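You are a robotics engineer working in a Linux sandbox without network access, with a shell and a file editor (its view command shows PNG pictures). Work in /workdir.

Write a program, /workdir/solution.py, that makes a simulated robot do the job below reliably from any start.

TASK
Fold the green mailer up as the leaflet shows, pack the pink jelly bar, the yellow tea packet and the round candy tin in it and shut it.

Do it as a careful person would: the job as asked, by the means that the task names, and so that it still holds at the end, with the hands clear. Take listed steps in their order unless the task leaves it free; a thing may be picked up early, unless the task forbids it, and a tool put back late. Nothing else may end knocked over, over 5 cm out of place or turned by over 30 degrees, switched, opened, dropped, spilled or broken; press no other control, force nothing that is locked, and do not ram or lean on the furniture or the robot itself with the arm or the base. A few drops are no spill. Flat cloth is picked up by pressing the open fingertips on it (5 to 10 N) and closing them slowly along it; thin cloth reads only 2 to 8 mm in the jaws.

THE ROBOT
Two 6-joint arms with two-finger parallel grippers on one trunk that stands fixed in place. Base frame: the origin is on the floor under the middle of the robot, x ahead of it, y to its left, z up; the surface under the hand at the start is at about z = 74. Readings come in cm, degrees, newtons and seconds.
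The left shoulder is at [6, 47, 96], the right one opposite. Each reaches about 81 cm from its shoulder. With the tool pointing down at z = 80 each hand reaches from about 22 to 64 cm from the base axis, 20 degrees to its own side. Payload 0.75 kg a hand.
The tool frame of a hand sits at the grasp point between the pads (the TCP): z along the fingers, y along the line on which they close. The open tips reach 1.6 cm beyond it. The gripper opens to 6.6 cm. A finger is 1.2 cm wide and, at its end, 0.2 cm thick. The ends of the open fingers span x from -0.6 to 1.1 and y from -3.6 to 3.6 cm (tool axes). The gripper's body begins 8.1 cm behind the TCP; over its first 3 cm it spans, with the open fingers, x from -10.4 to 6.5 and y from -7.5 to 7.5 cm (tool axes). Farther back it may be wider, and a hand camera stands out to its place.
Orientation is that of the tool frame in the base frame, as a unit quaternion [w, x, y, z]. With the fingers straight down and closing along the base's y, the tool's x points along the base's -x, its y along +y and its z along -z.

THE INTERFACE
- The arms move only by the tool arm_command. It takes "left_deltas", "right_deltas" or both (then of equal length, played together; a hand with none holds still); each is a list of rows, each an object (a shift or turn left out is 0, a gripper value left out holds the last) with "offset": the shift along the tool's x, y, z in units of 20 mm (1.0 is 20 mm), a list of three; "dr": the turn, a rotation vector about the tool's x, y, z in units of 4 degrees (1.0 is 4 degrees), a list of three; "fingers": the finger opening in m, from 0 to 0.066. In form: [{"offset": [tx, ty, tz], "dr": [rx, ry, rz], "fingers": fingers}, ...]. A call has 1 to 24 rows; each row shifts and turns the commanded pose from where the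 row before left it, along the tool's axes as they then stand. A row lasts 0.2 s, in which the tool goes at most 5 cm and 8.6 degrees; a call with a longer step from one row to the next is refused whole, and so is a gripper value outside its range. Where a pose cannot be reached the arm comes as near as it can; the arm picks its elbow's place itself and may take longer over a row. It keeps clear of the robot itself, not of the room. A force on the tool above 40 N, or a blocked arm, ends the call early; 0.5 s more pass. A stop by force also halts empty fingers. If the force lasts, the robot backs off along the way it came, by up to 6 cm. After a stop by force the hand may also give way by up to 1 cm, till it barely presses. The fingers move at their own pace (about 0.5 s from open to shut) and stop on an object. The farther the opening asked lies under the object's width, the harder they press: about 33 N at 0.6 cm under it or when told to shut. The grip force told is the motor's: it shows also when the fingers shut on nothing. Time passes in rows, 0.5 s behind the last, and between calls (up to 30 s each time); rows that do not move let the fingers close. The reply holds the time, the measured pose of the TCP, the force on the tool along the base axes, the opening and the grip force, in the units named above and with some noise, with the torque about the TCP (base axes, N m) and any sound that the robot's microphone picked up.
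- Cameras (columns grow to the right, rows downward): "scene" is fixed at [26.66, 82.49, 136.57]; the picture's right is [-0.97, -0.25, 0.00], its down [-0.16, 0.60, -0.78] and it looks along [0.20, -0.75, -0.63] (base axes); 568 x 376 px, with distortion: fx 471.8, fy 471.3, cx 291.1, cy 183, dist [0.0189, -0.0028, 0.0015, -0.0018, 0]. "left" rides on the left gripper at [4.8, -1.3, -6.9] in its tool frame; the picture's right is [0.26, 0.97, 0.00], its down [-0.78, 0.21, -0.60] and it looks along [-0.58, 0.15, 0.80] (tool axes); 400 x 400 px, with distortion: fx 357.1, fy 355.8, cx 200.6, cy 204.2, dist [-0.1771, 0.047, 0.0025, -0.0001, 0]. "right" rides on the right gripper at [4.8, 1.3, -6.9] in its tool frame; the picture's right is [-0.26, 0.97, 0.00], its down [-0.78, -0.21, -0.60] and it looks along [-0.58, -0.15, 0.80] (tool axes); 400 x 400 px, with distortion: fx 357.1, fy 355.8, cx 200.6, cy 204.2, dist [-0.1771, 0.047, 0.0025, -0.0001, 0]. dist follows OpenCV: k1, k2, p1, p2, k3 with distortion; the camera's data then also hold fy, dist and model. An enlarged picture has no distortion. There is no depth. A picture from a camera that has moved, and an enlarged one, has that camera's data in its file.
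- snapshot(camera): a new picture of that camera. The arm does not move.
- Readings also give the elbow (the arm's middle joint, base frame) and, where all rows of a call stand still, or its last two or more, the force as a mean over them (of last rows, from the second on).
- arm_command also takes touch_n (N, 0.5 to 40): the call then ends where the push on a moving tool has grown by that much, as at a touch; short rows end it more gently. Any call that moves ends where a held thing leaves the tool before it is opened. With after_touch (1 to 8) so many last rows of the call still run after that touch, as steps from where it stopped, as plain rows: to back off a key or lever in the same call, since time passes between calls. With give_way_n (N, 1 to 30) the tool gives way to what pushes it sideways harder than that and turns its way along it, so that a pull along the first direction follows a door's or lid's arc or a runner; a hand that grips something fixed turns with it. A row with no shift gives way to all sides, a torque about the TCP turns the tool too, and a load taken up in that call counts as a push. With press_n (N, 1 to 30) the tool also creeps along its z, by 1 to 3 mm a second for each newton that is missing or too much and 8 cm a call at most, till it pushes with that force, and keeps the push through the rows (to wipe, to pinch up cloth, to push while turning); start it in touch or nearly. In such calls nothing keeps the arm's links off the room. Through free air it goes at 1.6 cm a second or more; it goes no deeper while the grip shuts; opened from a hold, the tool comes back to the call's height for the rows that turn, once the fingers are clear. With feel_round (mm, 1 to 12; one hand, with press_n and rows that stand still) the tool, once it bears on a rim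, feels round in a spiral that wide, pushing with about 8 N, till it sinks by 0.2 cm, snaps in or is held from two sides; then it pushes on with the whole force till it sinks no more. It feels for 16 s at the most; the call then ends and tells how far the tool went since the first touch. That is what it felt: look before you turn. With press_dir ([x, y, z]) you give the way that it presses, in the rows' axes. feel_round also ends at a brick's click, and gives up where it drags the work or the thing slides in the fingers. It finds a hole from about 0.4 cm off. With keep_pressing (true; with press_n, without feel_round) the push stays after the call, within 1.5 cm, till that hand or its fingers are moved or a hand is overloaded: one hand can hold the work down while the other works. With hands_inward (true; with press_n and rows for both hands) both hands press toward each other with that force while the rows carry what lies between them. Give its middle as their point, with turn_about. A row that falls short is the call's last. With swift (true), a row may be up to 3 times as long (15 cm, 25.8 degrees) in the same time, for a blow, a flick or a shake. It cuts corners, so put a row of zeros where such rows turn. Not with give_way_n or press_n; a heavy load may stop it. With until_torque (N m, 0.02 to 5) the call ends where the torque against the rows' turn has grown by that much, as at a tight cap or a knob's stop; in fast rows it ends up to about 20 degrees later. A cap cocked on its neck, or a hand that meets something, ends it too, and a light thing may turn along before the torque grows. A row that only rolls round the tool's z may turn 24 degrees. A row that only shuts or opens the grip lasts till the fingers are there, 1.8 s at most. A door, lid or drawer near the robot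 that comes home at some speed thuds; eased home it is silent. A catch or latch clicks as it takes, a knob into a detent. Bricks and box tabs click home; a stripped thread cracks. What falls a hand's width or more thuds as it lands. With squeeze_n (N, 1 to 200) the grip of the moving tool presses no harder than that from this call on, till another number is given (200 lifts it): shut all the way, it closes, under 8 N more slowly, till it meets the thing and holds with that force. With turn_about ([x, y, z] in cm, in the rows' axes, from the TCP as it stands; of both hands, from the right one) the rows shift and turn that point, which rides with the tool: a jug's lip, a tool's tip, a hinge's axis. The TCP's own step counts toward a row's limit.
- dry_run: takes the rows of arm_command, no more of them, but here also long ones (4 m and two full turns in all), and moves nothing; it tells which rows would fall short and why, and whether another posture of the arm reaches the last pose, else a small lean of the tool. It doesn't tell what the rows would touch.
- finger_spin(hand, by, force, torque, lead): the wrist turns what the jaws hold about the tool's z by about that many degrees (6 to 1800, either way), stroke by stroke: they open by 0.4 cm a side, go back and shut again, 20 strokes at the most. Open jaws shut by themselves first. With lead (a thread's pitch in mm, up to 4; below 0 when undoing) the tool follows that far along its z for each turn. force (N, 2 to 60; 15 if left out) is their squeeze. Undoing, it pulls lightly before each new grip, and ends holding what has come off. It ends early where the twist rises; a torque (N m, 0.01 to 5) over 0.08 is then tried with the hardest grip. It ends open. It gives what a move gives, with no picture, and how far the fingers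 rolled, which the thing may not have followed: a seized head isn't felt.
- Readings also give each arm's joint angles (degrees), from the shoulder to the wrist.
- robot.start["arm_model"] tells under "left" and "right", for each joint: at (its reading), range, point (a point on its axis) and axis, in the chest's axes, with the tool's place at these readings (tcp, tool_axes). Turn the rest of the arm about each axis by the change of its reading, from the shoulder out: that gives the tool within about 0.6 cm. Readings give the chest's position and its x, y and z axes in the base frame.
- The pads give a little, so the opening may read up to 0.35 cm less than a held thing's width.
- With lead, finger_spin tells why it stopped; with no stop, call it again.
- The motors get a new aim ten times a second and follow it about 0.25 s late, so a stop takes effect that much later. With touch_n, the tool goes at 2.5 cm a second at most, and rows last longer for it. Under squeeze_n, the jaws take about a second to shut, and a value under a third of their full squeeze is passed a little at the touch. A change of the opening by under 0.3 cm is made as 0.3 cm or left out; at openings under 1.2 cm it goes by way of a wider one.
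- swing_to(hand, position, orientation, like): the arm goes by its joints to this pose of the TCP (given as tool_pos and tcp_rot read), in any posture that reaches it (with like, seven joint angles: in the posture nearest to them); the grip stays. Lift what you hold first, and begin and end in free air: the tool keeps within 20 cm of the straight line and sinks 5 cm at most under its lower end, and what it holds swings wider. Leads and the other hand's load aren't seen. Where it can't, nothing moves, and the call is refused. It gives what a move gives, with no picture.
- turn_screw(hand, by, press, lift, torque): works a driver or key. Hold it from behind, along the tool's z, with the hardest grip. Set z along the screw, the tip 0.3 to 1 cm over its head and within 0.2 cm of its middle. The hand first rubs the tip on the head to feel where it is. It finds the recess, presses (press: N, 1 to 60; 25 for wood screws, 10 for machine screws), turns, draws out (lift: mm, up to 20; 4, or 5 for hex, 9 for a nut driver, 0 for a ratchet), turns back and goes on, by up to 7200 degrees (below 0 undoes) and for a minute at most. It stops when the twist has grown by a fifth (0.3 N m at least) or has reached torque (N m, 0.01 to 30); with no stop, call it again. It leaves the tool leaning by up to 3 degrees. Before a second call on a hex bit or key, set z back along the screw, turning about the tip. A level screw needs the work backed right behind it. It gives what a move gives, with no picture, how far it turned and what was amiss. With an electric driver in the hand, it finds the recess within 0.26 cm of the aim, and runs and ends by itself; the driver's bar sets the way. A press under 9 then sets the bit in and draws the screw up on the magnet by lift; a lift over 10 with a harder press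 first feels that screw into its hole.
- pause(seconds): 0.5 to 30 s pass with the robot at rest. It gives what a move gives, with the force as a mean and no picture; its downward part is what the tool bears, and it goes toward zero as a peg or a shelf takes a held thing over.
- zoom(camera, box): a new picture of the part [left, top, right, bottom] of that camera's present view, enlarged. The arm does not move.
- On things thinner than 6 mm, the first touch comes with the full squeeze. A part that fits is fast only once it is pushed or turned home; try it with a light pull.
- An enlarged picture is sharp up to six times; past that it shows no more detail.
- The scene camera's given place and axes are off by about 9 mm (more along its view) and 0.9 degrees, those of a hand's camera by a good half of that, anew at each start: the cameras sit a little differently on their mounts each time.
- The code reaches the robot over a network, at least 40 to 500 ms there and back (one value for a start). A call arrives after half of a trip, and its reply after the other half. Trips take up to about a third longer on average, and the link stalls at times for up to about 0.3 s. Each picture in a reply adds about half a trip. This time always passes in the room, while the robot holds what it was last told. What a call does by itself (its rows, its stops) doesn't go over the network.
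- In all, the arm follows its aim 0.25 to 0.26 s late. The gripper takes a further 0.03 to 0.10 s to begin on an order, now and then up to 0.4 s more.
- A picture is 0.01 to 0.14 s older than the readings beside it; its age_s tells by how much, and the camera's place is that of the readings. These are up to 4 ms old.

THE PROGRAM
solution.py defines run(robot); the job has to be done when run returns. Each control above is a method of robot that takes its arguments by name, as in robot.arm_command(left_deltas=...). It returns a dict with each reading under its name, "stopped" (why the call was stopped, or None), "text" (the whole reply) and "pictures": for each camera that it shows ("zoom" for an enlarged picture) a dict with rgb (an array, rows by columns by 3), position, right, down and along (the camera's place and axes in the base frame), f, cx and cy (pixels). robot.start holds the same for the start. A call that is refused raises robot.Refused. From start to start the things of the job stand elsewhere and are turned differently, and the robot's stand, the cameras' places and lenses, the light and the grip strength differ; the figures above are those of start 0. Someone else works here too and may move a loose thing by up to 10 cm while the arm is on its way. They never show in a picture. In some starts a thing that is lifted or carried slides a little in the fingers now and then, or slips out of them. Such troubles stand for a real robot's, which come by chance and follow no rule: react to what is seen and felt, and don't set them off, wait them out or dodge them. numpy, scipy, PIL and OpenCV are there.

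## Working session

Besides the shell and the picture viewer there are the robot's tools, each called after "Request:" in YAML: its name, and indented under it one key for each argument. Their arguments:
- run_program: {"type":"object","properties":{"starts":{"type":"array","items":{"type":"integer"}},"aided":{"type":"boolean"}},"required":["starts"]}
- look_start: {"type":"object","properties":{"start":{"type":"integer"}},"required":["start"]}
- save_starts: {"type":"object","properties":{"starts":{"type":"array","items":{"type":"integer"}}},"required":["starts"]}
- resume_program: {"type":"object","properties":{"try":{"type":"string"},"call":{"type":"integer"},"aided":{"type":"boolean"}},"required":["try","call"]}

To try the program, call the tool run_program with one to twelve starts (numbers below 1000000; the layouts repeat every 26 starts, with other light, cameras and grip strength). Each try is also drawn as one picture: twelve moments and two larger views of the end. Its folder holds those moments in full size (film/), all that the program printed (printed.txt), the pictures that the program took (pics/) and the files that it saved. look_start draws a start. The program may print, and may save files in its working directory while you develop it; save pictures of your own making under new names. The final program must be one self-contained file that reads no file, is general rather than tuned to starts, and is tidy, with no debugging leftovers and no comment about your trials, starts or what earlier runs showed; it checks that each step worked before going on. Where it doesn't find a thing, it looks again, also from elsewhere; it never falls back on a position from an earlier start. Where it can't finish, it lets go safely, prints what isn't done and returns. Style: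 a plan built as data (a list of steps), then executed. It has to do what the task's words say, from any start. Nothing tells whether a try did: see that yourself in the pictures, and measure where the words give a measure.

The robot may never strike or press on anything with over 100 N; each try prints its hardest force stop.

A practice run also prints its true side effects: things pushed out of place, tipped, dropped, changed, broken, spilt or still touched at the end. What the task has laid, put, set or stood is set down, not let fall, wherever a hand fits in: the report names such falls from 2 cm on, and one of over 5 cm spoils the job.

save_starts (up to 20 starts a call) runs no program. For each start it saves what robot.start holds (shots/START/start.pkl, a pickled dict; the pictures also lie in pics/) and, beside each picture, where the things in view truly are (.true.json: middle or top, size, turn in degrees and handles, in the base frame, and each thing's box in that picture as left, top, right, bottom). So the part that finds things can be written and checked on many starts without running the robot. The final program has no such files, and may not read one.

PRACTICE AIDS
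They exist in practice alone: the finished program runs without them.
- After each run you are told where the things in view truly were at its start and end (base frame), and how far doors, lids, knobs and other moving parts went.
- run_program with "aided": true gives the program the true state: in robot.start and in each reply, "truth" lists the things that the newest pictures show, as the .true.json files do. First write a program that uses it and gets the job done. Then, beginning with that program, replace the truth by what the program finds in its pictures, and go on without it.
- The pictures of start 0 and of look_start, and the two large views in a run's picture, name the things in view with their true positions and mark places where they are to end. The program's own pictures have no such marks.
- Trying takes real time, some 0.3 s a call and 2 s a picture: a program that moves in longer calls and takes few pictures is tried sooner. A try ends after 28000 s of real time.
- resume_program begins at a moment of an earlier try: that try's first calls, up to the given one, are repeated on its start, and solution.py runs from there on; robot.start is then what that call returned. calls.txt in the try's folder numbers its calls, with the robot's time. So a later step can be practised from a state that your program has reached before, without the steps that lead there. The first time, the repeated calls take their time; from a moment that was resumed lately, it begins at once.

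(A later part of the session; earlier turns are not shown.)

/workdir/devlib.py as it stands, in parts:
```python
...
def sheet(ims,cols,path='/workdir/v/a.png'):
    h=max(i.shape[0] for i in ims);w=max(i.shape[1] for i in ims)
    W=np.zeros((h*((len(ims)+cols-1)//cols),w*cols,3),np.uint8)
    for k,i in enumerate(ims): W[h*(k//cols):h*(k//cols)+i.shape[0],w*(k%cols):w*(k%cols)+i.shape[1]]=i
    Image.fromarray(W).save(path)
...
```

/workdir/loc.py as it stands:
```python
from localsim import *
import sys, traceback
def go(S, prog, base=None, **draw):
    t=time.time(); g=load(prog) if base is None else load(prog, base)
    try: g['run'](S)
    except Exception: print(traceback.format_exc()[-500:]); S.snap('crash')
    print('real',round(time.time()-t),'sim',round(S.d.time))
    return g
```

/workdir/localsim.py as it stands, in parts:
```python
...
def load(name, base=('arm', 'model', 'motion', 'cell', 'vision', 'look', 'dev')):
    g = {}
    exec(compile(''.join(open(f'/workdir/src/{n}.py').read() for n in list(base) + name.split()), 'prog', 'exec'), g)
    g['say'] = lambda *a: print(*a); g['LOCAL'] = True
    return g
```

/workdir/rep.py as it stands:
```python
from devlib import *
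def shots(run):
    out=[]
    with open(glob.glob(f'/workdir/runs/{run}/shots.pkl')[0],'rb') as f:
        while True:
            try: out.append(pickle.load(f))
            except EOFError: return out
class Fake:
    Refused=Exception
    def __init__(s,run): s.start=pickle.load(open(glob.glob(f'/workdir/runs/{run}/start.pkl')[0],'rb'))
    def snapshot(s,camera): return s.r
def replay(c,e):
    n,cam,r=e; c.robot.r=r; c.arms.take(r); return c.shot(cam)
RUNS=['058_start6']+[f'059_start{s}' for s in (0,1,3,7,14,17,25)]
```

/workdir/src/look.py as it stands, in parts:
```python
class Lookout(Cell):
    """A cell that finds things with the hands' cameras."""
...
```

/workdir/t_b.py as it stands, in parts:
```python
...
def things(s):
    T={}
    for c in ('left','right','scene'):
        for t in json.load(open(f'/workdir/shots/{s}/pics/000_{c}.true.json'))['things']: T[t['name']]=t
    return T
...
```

```bash
cd /workdir; cat localsim.py devlib.py; cat t_l2.py t_b.py; ls runs | tail -30
```

```text
"""My own rough model of the cell, for designing motions."""
import mujoco, pickle, json, time, copy
import numpy as np, cv2
from scipy.spatial import ConvexHull
from scipy.spatial.transform import Rotation
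_g = {}
exec(''.join(open(f'/workdir/src/{n}.py').read() for n in ['arm', 'model']), _g)
globals().update({k: v for k, v in _g.items() if not k.startswith('__')})
KP = np.array([150, 265, 227, 30, 37, 10.4]); KV = KP * np.array([.13, .1, .1, .15, .15, .12])
TRUTHNAME = {'front': 'front wall', 'back': 'back wall', 'lid': 'lid', 'flap': 'flap'}
for s in ('left', 'right'):
    TRUTHNAME.update({s + ' front ear': s + ' front ear', s + ' back ear': s + ' back ear', s + ' wing': s + ' lid wing', s + ' outer': s + ' outer wall', s + ' top': s + ' wall top', s + ' inner': s + ' inner wall'})
ITEMS = {'pink jelly bar': (8, 3.4, 1.8), 'yellow tea packet': (6.6, 4.4, 1.8), 'round candy tin': (5, 5, 1.8)}
PAR = dict(my=0.0077, mu=0.55, mut=0.4, muc=0.4, dens=0.05, latch=8, lock=False, lo=-60, hi=178, backyield=12)
def f3(v): return ' '.join(f'{x:.6g}' for x in np.ravel(v))
def quat(R): x, y, z, w = Rotation.from_matrix(R).as_quat(); return [w, x, y, z]
def crease_len(n):
    _, c, a, o = PANELS[n]; o = np.array(o); on = o[np.abs((o - c) @ a) < 0.01]
    return np.ptp(on @ np.array([a[1], -a[0]]))
def restof(m): return np.interp(m, [0, 16, 40, 96, 138, 180], [0, 0, 17, 47, 74, 100])

class Refused(Exception): pass

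class Sim:
    Refused = Refused
    def __init__(self, start, pose=None, folds=None, offsets=None, verbose=False, **par):
        self.par = P = dict(PAR, **par); self.verbose = verbose
        st = pickle.load(open(f'/workdir/shots/{start}/start.pkl', 'rb')); self.st = st
        T = {}
        for c in ('left', 'right', 'scene'):
            for t in json.load(open(f'/workdir/shots/{start}/pics/000_{c}.true.json'))['things']: T[t['name']] = t
        m = T['green mailer']; pose = pose or (*m['centre'][:2], m['yaw'] + 90)
        self.kin = {h: Kinematics(h, st) for h in HANDS}
        self.offsets = offsets or {h: np.zeros(6) for h in HANDS}
        meshes = []; self.hull = {}
        def mesh(name, pts, extra):
            meshes.append(f'<mesh name="{name}" vertex="{f3(np.array(pts) / 100)}"/>'); self.hull[name] = np.array(pts, float)
            return f'<geom name="{name}" type="mesh" mesh="{name}" {extra}/>'
        def panel(n):
            par_, c, a, o = PANELS[n]; o = np.array(o, float)
            if n == 'front': o = np.array([(-5.15, 8), (-10.75, 8), (-10.75, -8), (-5.15, -8)])
            if 'ear' in n: o[:, 0] = np.sign(o[:, 0]) * np.maximum(np.abs(o[:, 0]), 5.6); o[2, 0] = o[1, 0]
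            if 'inner' in n: o[:, 1] = np.sign(o[:, 1]) * np.minimum(np.abs(o[:, 1]), 20.3)
            area = ConvexHull(o).volume
            g = mesh(n, [[x, y, z] for x, y in o for z in (0, CARD)], f'mass="{area * P["dens"] / 1000}" friction="{P["muc"]}" contype="1" conaffinity="15"')
            j = '<freejoint name="floor"/>' if not par_ else f'<joint name="{n}" pos="{f3([c[0] / 100, c[1] / 100, .0015])}" axis="{a[1]} {-a[0]} 0" range="{np.radians(P["lo"])} {np.radians(P["hi"])}" armature="{2e-5}" damping="{4e-4 * crease_len(n) / 5}"/>'
            at_ = f'pos="{f3([pose[0] / 100, pose[1] / 100, .7401])}" quat="{f3(quat(rz(np.radians(pose[2]))))}"' if not par_ else ''
            return f'<body name="{n}" {at_}>{j}{g}' + ''.join(panel(k) for k in NAMES if PANELS[k][0] == n) + '</body>'
        def arm(h):
            K = self.kin[h]; H = hand_hulls(h, 0); L = h[0].upper()
            ct = 'contype="2" conaffinity="13"' if h == 'left' else 'contype="4" conaffinity="11"'
            ex = f'mass="0.08" friction="{P["mu"]}" priority="1" condim="4" {ct}'
            def J(k, ax): return f'<joint name="{h}{k}" axis="{ax}" armature="{[.2, .395, .383, .05, .05, .02][k]}" damping="{KV[k]}" solreffriction="0.005 1" solimpfriction="0.99 0.999 0.001"/>'
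            I = '<inertial pos="0 0 0" mass="0.5" diaginertia=".003 .003 .003"/>'
            up = ry(K.kink) @ UP * K.upper / 100
            names = ['rail', 'body', 'cam', 'd405']
            parts = ''.join(mesh(f'{L}.{n}', H[2 + i], ex) for i, n in enumerate(names))
            fing = ''.join(f'<body name="{L}.f{i}" gravcomp="1"><joint name="{h}f{i}" type="slide" axis="0 {s} 0" range="0 0.034" armature="0.3" damping="50"/>{mesh(f"{L}.f{i}", H[i], ex)}</body>' for i, s in ((0, 1), (1, -1)))
            fore = mesh(f'{L}.fore', cuboid((0, K.fore + 3), (-3, 3), (-2.5, 2.5)), ex)
            return (f'<body name="{h}0" gravcomp="1" pos="{f3(K.shoulder / 100)}">{I}{J(0, "0 0 1")}<body gravcomp="1">{I}{J(1, "0 1 0")}'
                    f'<body gravcomp="1" pos="{f3(up)}" quat="{f3(quat(ry(-np.pi / 2)))}">{I}{J(2, "0 1 0")}<body name="{L}.fore" gravcomp="1">{I}{J(3, "1 0 0")}{fore}'
                    f'<body gravcomp="1" pos="{K.fore / 100} 0 0">{I}{J(4, "0 1 0")}<body gravcomp="1">{I}{J(5, "1 0 0")}'
                    f'<body name="{L}.tool" gravcomp="1" pos="{K.wrist / 100} 0 0" quat="{f3(quat(ry(np.pi / 2)))}">{parts}{fing}</body></body></body></body></body></body></body>')
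        things = ''
        b = T.get('preserves board') or T.get('pink jelly bar'); self.board = b
        def thing(name, c, yaw, pts, mass):
            return f'<body name="{name}" pos="{f3(np.array(c) / 100)}" quat="{f3(quat(rz(np.radians(yaw))))}"><freejoint/>' + mesh(name, pts, f'mass="{mass}" friction="0.5" contype="8" conaffinity="15"') + '</body>'
        things += thing('preserves board', [*b['centre'][:2], 74.45], b['yaw'], cuboid((-6, 6), (-12.5, 12.5), (-.45, .45)), .15)
        for k, (n, s) in enumerate(ITEMS.items()):
            t = T.get(n) or {'centre': [*(np.array(b['centre'][:2]) + rz(np.radians(b['yaw']))[:2, 1] * 8 * [0, 1, -1][k]), 75.8], 'yaw': b['yaw']}
            if P.get('packed'): t = {'centre': [*(np.array(pose[:2]) + rz(np.radians(pose[2]))[:2, :2] @ [1, [2.3, -2.3, 0][k]]), [75.21, 75.21, 77.03][k]], 'yaw': pose[2]}
            pts = cuboid((-s[0] / 2, s[0] / 2), (-s[1] / 2, s[1] / 2), (-.9, .9)) if k < 2 else [[2.5 * np.cos(a), 2.5 * np.sin(a), z] for a in np.arange(24) * np.pi / 12 for z in (-.9, .9)]
            things += thing(n, t['centre'], t['yaw'], pts, .03)
        world = arm('left') + arm('right') + panel('floor') + things
        world += mesh('platform', cuboid((0, 17.3), (-60, 60), (74.6, 83.3)), 'contype="8" conaffinity="6"')
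        world += mesh('leaflet', [[x, y, z] for y in (-15, 45) for x, z in ((max(59.3, pose[0] + 26.3), 74), (max(59.3, pose[0] + 26.3) + 20, 104), (105, 74))], 'contype="8" conaffinity="7"')
        eq = ''.join(f'<joint joint1="{h}f0" joint2="{h}f1" solref="0.004 1"/>' for h in HANDS)
        eq += ''.join(f'<connect name="{s} tab" body1="{s} inner" body2="floor" anchor="0 {sg * .2025} .0015" active="false" solref="0.01 1"/>' for s, sg in (('left', 1), ('right', -1)))
        eq += ''.join(f'<weld name="{h} {w}" body1="{h[0].upper()}.tool" body2="{w}" active="false" solref="0.004 1" solimp="0.98 0.995 0.001"/>' for h in HANDS for w in ('front', 'back', 'flap', 'floor'))
        act = ''.join(f'<position name="{h}{k}" joint="{h}{k}" kp="{KP[k]}"/>' for h in HANDS for k in range(6)) + ''.join(f'<position name="{h}g" joint="{h}f0" kp="22000" forcerange="-66 66"/>' for h in HANDS)
        excl = ''.join(f'<exclude body1="{s_} {a}" body2="{b}"/>' for s_ in HANDS if (folds or {}).get(s_ + ' inner') == (90, 110) for a, bs in (('front ear', ('inner', 'outer', 'top')), ('back ear', ('inner', 'outer', 'top')), ('inner', ('floor', 'front', 'back')), ('outer', ('front', 'back'))) for b in [x if x in ('floor', 'front', 'back') else f'{s_} {x}' for x in bs])
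        xml = f'''<mujoco><compiler angle="radian"/><option timestep="0.002" integrator="implicitfast" cone="elliptic" impratio="20"><flag multiccd="enable"/></option>
        <default><geom solref="0.004 1" solimp="0.98 0.995 0.001"/></default><asset>{"".join(meshes)}</asset>
        <worldbody><geom name="table" type="plane" size="2 2 .1" pos="0 0 .74" friction="{P["mut"]}" contype="8" conaffinity="15"/>{world}</worldbody><contact>{excl}</contact><equality>{eq}</equality><actuator>{act}</actuator></mujoco>'''
        self.m = M = mujoco.MjModel.from_xml_string(xml); self.d = D = mujoco.MjData(M)
        self.jq = {h: np.array([M.joint(f'{h}{k}').qposadr[0] for k in range(6)]) for h in HANDS}
        self.jv = {h: np.array([M.joint(f'{h}{k}').dofadr[0] for k in range(6)]) for h in HANDS}
        self.hq = np.array([M.joint(n).qposadr[0] for n in NAMES[1:]]); self.hj = np.array([M.joint(n).id for n in NAMES[1:]])
        self.my = np.array([crease_len(n) for n in NAMES[1:]]) * P['my']
        self.rest = np.zeros(len(self.hq)); self.top = np.zeros(len(self.hq))
        for n, v in (folds or {}).items():
            k = NAMES.index(n) - 1; now, top = v if np.ndim(v) else (restof(v), v)
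            D.qpos[self.hq[k]] = np.radians(now); self.top[k] = top; self.rest[k] = restof(top)
        self.aim, self.goal, self.w, self.wgoal, self.squeeze, self.hist = {}, {}, {}, {}, {}, []
        for h in HANDS:
            q = self.kin[h].joints(st[h + '_joint angles']); D.qpos[self.jq[h]] = q + self.offsets[h]
            self.aim[h] = self.kin[h].pose(q); self.goal[h] = q; self.w[h] = self.wgoal[h] = 6.6; self.squeeze[h] = 200
            for i in (0, 1): D.qpos[M.joint(f'{h}f{i}').qposadr[0]] = .033
        self.welded = {h: False for h in HANDS}; self.filt = {h: np.zeros(3) for h in HANDS}; self.touch = {}; self.frames = []; self.clicks = []; self.film = None
        mujoco.mj_forward(M, D); self.latch(); self.clicks = []; self.advance(0.3)
        self.start = dict(self.reply(), arm_model=st['arm_model'], pictures=st['pictures']); self.start['chest position'] = st['chest position']

    def creases(self):
        a = np.degrees(self.d.qpos[self.hq]); self.top = np.maximum(self.top, a)
        span = np.maximum(self.top - restof(self.top), 16)
        self.rest = np.clip(self.rest, a - span, a + np.where(self.top > 16, self.par['backyield'], 16))
        if self.d.eq_active[2:4].any():
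            for n in ('front', 'back'): k = NAMES.index(n) - 1; self.rest[k] = 89.5; span[k] = 4 if a[k] < 89.5 else 1
            for i, s in enumerate(HANDS):
                for n, v in (('outer', 90), ('front ear', 89.5), ('back ear', 89.5)):
                    if self.d.eq_active[2 + i]: k = NAMES.index(f'{s} {n}') - 1; self.rest[k] = v; span[k] = 1.5
        self.m.qpos_spring[self.hq] = np.radians(self.rest); self.m.jnt_stiffness[self.hj] = self.my / np.radians(span)

    def latch(self):
        M, D = self.m, self.d
        for h in HANDS:
            self.welded[h] = False
            for w, sg, lo, hi in (('front', -1, 5, 11), ('back', 1, 5, 11), ('flap', 1, 21, 26), ('floor', 0, 0, 0)):
                e = M.equality(f'{h} {w}').id; L = h[0].upper(); rel = inverse(self.body(L + '.tool')) @ self.body(w)
                tip = apply(inverse(rel), TIP - [0, 0, .5])
                on = self.wgoal[h] < .1 and self.width(h) < .45 and abs(tip[2] - .15) < .3 and lo < sg * tip[0] < hi and abs(tip[1]) < 8 and abs(rel[1, 2]) > .9
                if w == 'floor': on = self.wgoal[h] < .1 and self.width(h) < 1.15 and abs(abs(tip[1]) - 8) < .3 and abs(tip[0]) < 4.5 and 1 < tip[2] < 5.5 and abs(rel[1, 1]) > .9 and D.eq_active[2 + int(tip[1] < 0)]
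                if on and not D.eq_active[e]:
                    M.eq_data[e, :3] = apply(inverse(rel), TIP) / 100; M.eq_data[e, 3:6] = TIP / 100; M.eq_data[e, 6:10] = quat(rel[:3, :3])
                D.eq_active[e] = on
                if on: M.actuator_forcerange[12 + HANDS.index(h), 0] = -4; self.welded[h] = True
        for s, sg in (('left', 1), ('right', -1)):
            e = M.equality(s + ' tab').id
            if not D.eq_active[e]:
                p = apply(inverse(self.body('floor')) @ self.body(s + ' inner'), [0, sg * 20.25, .15])
                if abs(sg * p[1] - 7.67) < .15 and p[2] < .68 or D.time == 0 and p[2] < 1 and abs(p[1]) < 8.5:
                    M.eq_data[e, 3:6] = (p if D.time == 0 else np.array([0, sg * 7.67, .49])) / 100; D.eq_active[e] = 1; self.clicks.append(s)

    def advance(self, seconds, path=None):
        M, D = self.m, self.d; f6 = np.zeros(6)
        n = int(round(seconds / 0.02)); q0 = dict(self.goal)
        for k in range(n):
            for h in (path or {}): self.goal[h] = q0[h] + (path[h] - q0[h]) * (k + 1) / n
            self.hist = self.hist[-6:] + [(dict(self.goal), dict(self.wgoal))]
            goal, wgoal = self.hist[0]
            for i, h in enumerate(HANDS):
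                K = self.kin[h]; reach = np.hypot(*(K.links(goal[h])[1] - K.shoulder)[:2])
                up = np.radians([0.2, -0.15, 0.12, 0.2, 0.2, 0.2]); dn = np.radians([-0.18, -0.1 - 0.044 * reach, -0.7, -0.18, -0.33, -0.22])
                D.ctrl[6 * i:6 * i + 6] = goal[h] + self.offsets[h] - (up + dn) / 2
                M.dof_frictionloss[self.jv[h]] = KP * (up - dn) / 2 * self.par.get('fric', 1)
                rate = 0.26 if self.squeeze[h] >= 100 or wgoal[h] > self.w[h] else (0.13 if self.squeeze[h] >= 8 else 0.035)
                self.w[h] += np.clip(wgoal[h] - self.w[h], -rate, rate)
                self.w[h] = max(self.w[h], self.width(h) - 0.7)
                D.ctrl[12 + i] = self.w[h] / 200 - (0.003 if wgoal[h] <= 0 and self.w[h] <= 0 else 0); M.actuator_forcerange[12 + i, 0] = -2 * (2 if self.welded[h] else min(self.squeeze[h], 33))
            for _ in range(2):
                self.creases(); mujoco.mj_step(M, D, 5)
            self.latch()
            if k % 2 == 0:
                for h in HANDS: self.filt[h] = .7 * self.filt[h] + .3 * self.rawforce(h)
            if k % 3 == 0:
                acc = {}
                for c in range(D.ncon):
                    a, b = sorted((M.geom(D.contact[c].geom1).name, M.geom(D.contact[c].geom2).name))
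                    if a[1] == '.' or (a != 'table' and b != 'table'):
                        mujoco.mj_contactForce(M, D, c, f6); acc[a, b] = acc.get((a, b), 0) + f6[0]
                for p, f in acc.items(): self.touch[p] = max(self.touch.get(p, 0), f)
            if self.film and D.time >= self.film[0]:
                self.film[0] = D.time + self.film[1]; self.snap()

    def snap(self, tag=''): self.frames.append((f'{self.d.time:.1f} {tag}', self.d.xpos.copy(), self.d.xmat.copy()))
    def body(self, n): b = self.d.body(n); return frame(b.xmat.reshape(3, 3).copy(), b.xpos * 100)
    def width(self, h): return sum(self.d.qpos[self.m.joint(f'{h}f{i}').qposadr[0]] for i in (0, 1)) * 100
    def folds(self): return dict(zip(NAMES[1:], np.degrees(self.d.qpos[self.hq])))
    def rawforce(self, h):
        M, D = self.m, self.d; f6 = np.zeros(6); F = np.zeros(3); L = h[0].upper() + '.'
        for c in range(D.ncon):
            k = D.contact[c]; sg = M.geom(k.geom2).name.startswith(L) * 1 - M.geom(k.geom1).name.startswith(L) * 1
            if sg: mujoco.mj_contactForce(M, D, c, f6); F += sg * k.frame.reshape(3, 3).T @ f6[:3]
< truncated lines 174-263 >
... = mask > 0
                        z = np.clip((N @ w[0] - (N @ right) * (U[k] - size[0] / 2) / s - (N @ down) * (V[k] - size[1] / 2) / s) / (N @ toward), (w @ toward).min(), (w @ toward).max())
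                        col = {'L': (90, 110, 200), 'R': (200, 100, 90)}[n[0]] if n[1] == '.' else ((70, 170, 90) if nrm[2] > .5 else (170, 200, 120)) if n in NAMES else {'pink': (240, 130, 190), 'yell': (240, 220, 60), 'roun': (250, 250, 250), 'pres': (200, 160, 110)}.get(n[:4], (120, 120, 120))
                        sh = (0.6 + 0.4 * abs(N @ unit(toward + UP + .5 * right))) * np.where(mask[k] == 2, .55, 1)
                        win = z > Z[k]; idx = (V[k][win], U[k][win]); Z[idx] = z[win]; im[idx] = np.array(col) * sh[win, None]
                cv2.putText(im, tag, (3, 14), 0, .45, (0, 0, 0), 1); im[:, -1] = 0; im[-1] = 0; ims.append(im)
        cols = cols or min(len(frames), 5)
        W = np.zeros((size[1] * ((len(ims) + cols - 1) // cols), size[0] * cols, 3), np.uint8)
        for k, i in enumerate(ims): W[size[1] * (k // cols):size[1] * (k // cols + 1), size[0] * (k % cols):size[0] * (k % cols + 1)] = i
        cv2.imwrite(path, W[..., ::-1])

def LOCKED(*sides):
    f = {'front': (89, 160), 'back': (89, 140)}
    for s in sides: f.update({s + ' front ear': (90, 150), s + ' back ear': (90, 150), s + ' outer': (90, 90), s + ' top': (90, 90), s + ' inner': (90, 110)})
    return f

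def load(name, base=('arm', 'model', 'motion', 'cell', 'vision', 'look', 'dev')):
    g = {}
    exec(compile(''.join(open(f'/workdir/src/{n}.py').read() for n in list(base) + name.split()), 'prog', 'exec'), g)
    g['say'] = lambda *a: print(*a); g['LOCAL'] = True
    return g
import sys,pickle,json,glob
import numpy as np
np.set_printoptions(precision=2,suppress=True,linewidth=170)
src=''.join(open(f'/workdir/src/{n}.py').read() for n in ['arm','model','motion','cell','vision','look','dev','ops'])
exec(src)
from PIL import Image, ImageDraw
def fine_box(truth):
    B=truth_box(truth); P=[];Q=[]
    ref={'back wall':(5.15,0),'front wall':(-5.15,0),'lid':(10.95,0)}
    for n,s in(('left',1),('right',-1)):
        ref.update({n+' outer wall':(0,s*8.33),n+' wall top':(0,s*14.13),n+' inner wall':(0,s*14.79),n+' back ear':(8.13,s*8),n+' front ear':(-8.13,s*8)})
    for t in truth:
        if t['name'][13:] in ref: P.append(ref[t['name'][13:]]);Q.append(t['pivot'][:2])
    P=np.array(P);Q=np.array(Q);p=P-P.mean(0);q=Q-Q.mean(0)
    a=np.arctan2((p[:,0]*q[:,1]-p[:,1]*q[:,0]).sum(),(p*q).sum())
    return frame(rz(a),[*(Q.mean(0)-rz(a)[:2,:2]@P.mean(0)),74])
def overlay(view,frames,match=None,s=1):
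    im=cv2.resize(view.rgb,None,fx=s,fy=s,interpolation=cv2.INTER_CUBIC).copy()
    if match is None: match=match_edges(view,frames,3)
    T=np.array([frames[n] for n in NAMES])[EDGE_PANEL]
    above = np.einsum("ni,ni->n", T[:, :3, 2], view.pose[:3,3] - T[:, :3, 3]) > CARD / 2
    px=view.project(np.einsum('nij,nj->ni',T,np.c_[EDGE_POINT,np.where(above,CARD,0),np.ones(len(T))])[:,:3])
    for k in match[4]:
        cv2.circle(im,tuple(np.round((px[k]+.5)*s-.5).astype(int)),1,(255,0,0) if k in match[0] else (0,0,255),-1)
    return im
def sheet(ims,cols,path='/workdir/v/a.png'):
    h=max(i.shape[0] for i in ims);w=max(i.shape[1] for i in ims)
    W=np.zeros((h*((len(ims)+cols-1)//cols),w*cols,3),np.uint8)
    for k,i in enumerate(ims): W[h*(k//cols):h*(k//cols)+i.shape[0],w*(k%cols):w*(k%cols)+i.shape[1]]=i
    Image.fromarray(W).save(path)
def loadpic(p):
    c=json.load(open(p[:-4]+'.json')); c['rgb']=np.array(Image.open(p).convert('RGB')); return c
from loc import *
S=Sim(int(sys.argv[1]))
go(S,'ops x_30')
import json, numpy as np
def things(s):
    T={}
    for c in ('left','right','scene'):
        for t in json.load(open(f'/workdir/shots/{s}/pics/000_{c}.true.json'))['things']: T[t['name']]=t
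    return T
if __name__=='__main__':
  for s in range(26):
    T=things(s); b=T.get('preserves board') or T['pink jelly bar']; a=np.radians(b['yaw']); R=np.array([[np.cos(a),-np.sin(a)],[np.sin(a),np.cos(a)]])
    c=np.array([[x,y] for x in(-6,6) for y in (-12.5,12.5)])@R.T+b['centre'][:2]
    c=c[np.argsort(-c[:,1])[:2]]; c=c[np.argsort(c[:,0])]
    print(s,b['centre'][:2],b['yaw'],c.round().astype(int).tolist(),'mailer',[round(v) for v in T['green mailer']['centre'][:2]],round(T['green mailer']['yaw']+90))
035_start6
036_start6
037_start6
038_start6
039_start6
040_start6
041_start6
042_start6
043_start6
044_start6
045_start6
046_start6
047_start6
048_start6
049_start6
050_start6
051_start6
052_start6
053_start6
054_start6
055_start6
056_start6
058_start6
059_start0
059_start1
059_start14
059_start17
059_start25
059_start3
059_start7
```

```bash
cd /workdir
cat > t_s1.py <<'E'
from rep import *
from t_b import things
cal=pickle.load(open('cal.pkl','rb')); ims=[]
for run in RUNS:
    c=Lookout(Fake(run)); S=shots(run); c.errors,c.fingers,c.box=cal[run]
    V=[replay(c,e) for e in S if e[1]!='scene']
    ims+= [V[24].rgb if len(V)==27 else V[23].rgb]
    print(run,len(V),c.robot.start['pictures']['scene']['position'],{k:v for k,v in things(int(run[9:]))['preserves board'].items() if k in('centre','yaw')} if 'preserves board' in things(int(run[9:])) else '')
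sheet(ims,4)
E
python t_s1.py
```

```text
058_start6 29 [ 23.93  68.91 133.36] {'centre': [38.3, -24.0, 74.4], 'yaw': -78.0}
059_start0 29 [ 26.66  82.49 136.57] {'centre': [44.7, -14.3, 74.4], 'yaw': -87.0}
059_start1 29 [ 34.06  54.83 149.65] {'centre': [41.0, -24.5, 74.4], 'yaw': -90.0}
059_start3 28 [ 40.12  83.29 136.29] {'centre': [50.3, -9.2, 74.4], 'yaw': 112.0}
059_start7 29 [ 30.69  72.43 132.38] {'centre': [44.1, -21.8, 74.4], 'yaw': 93.0}
059_start14 28 [ 14.63  57.79 146.7 ] 
059_start17 29 [ 16.32  79.37 137.23] {'centre': [39.4, -9.2, 74.4], 'yaw': -85.0}
059_start25 29 [ 20.12  58.72 154.85] {'centre': [51.5, -11.6, 74.4], 'yaw': -74.0}
```

View /workdir/v/a.png

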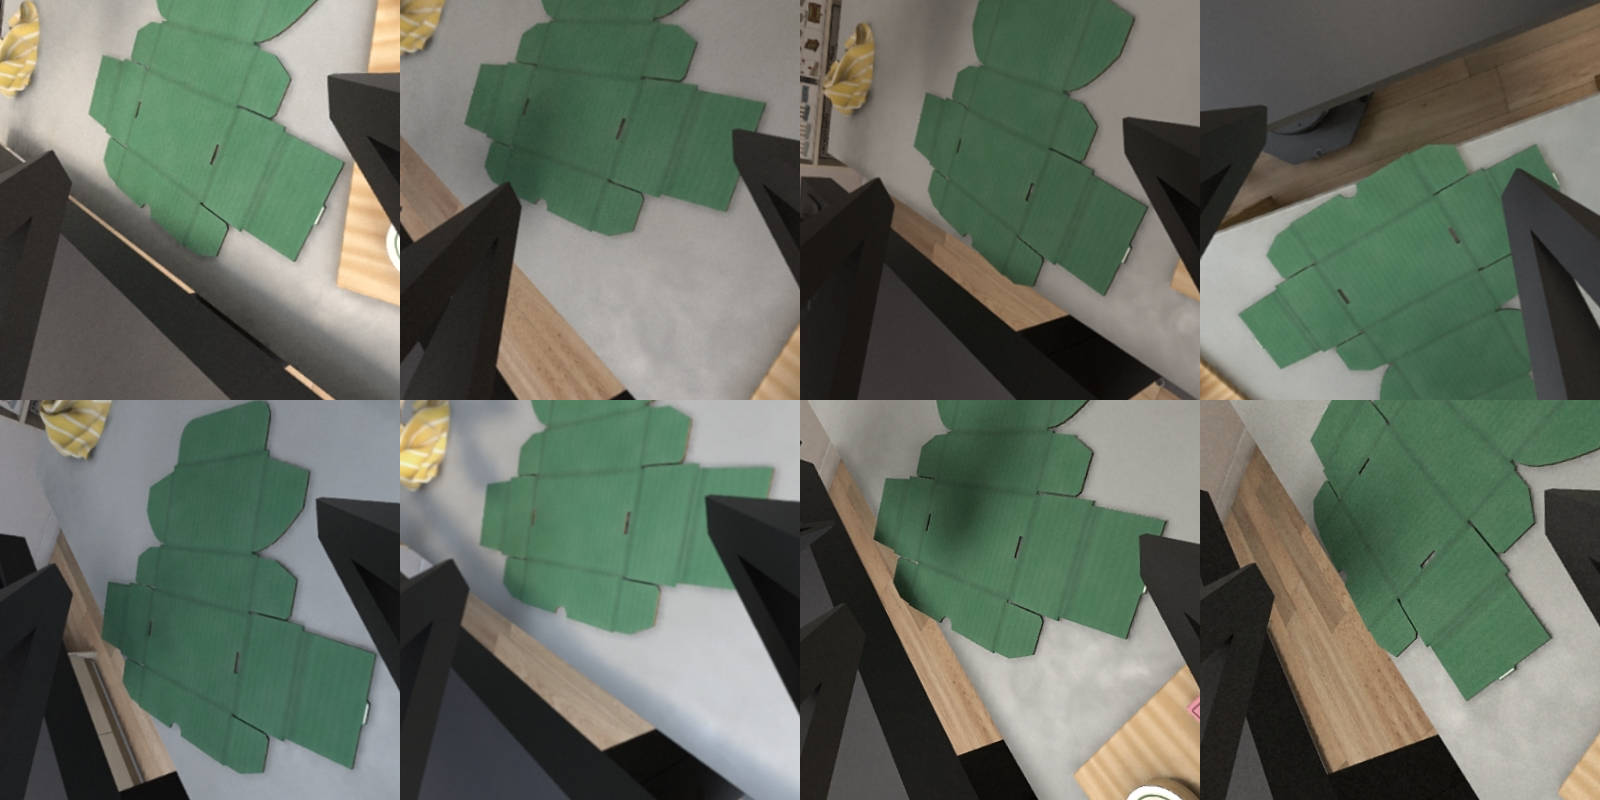

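```bash
cd /workdir; cat > t_s1.py <<'E'
from rep import *
from t_b import things
cal=pickle.load(open('cal.pkl','rb')); ims=[]; a=[];b=[]
for run in RUNS:
    c=Lookout(Fake(run)); S=shots(run); c.errors,c.fingers,c.box=cal[run]
    V=[replay(c,e) for e in S if e[1]!='scene']
    ims+= [V[-3].rgb]; a+=[V[-2].rgb[::2,::2]]; b+=[V[-1].rgb[::2,::2]]
    r=S[-1][2]
sheet(ims+[np.vstack([np.hstack(a[k:k+2]),np.hstack(b[k:k+2])]) for k in (0,2,4,6)],4)
E
python t_s1.py
```

```text
(no output)
```

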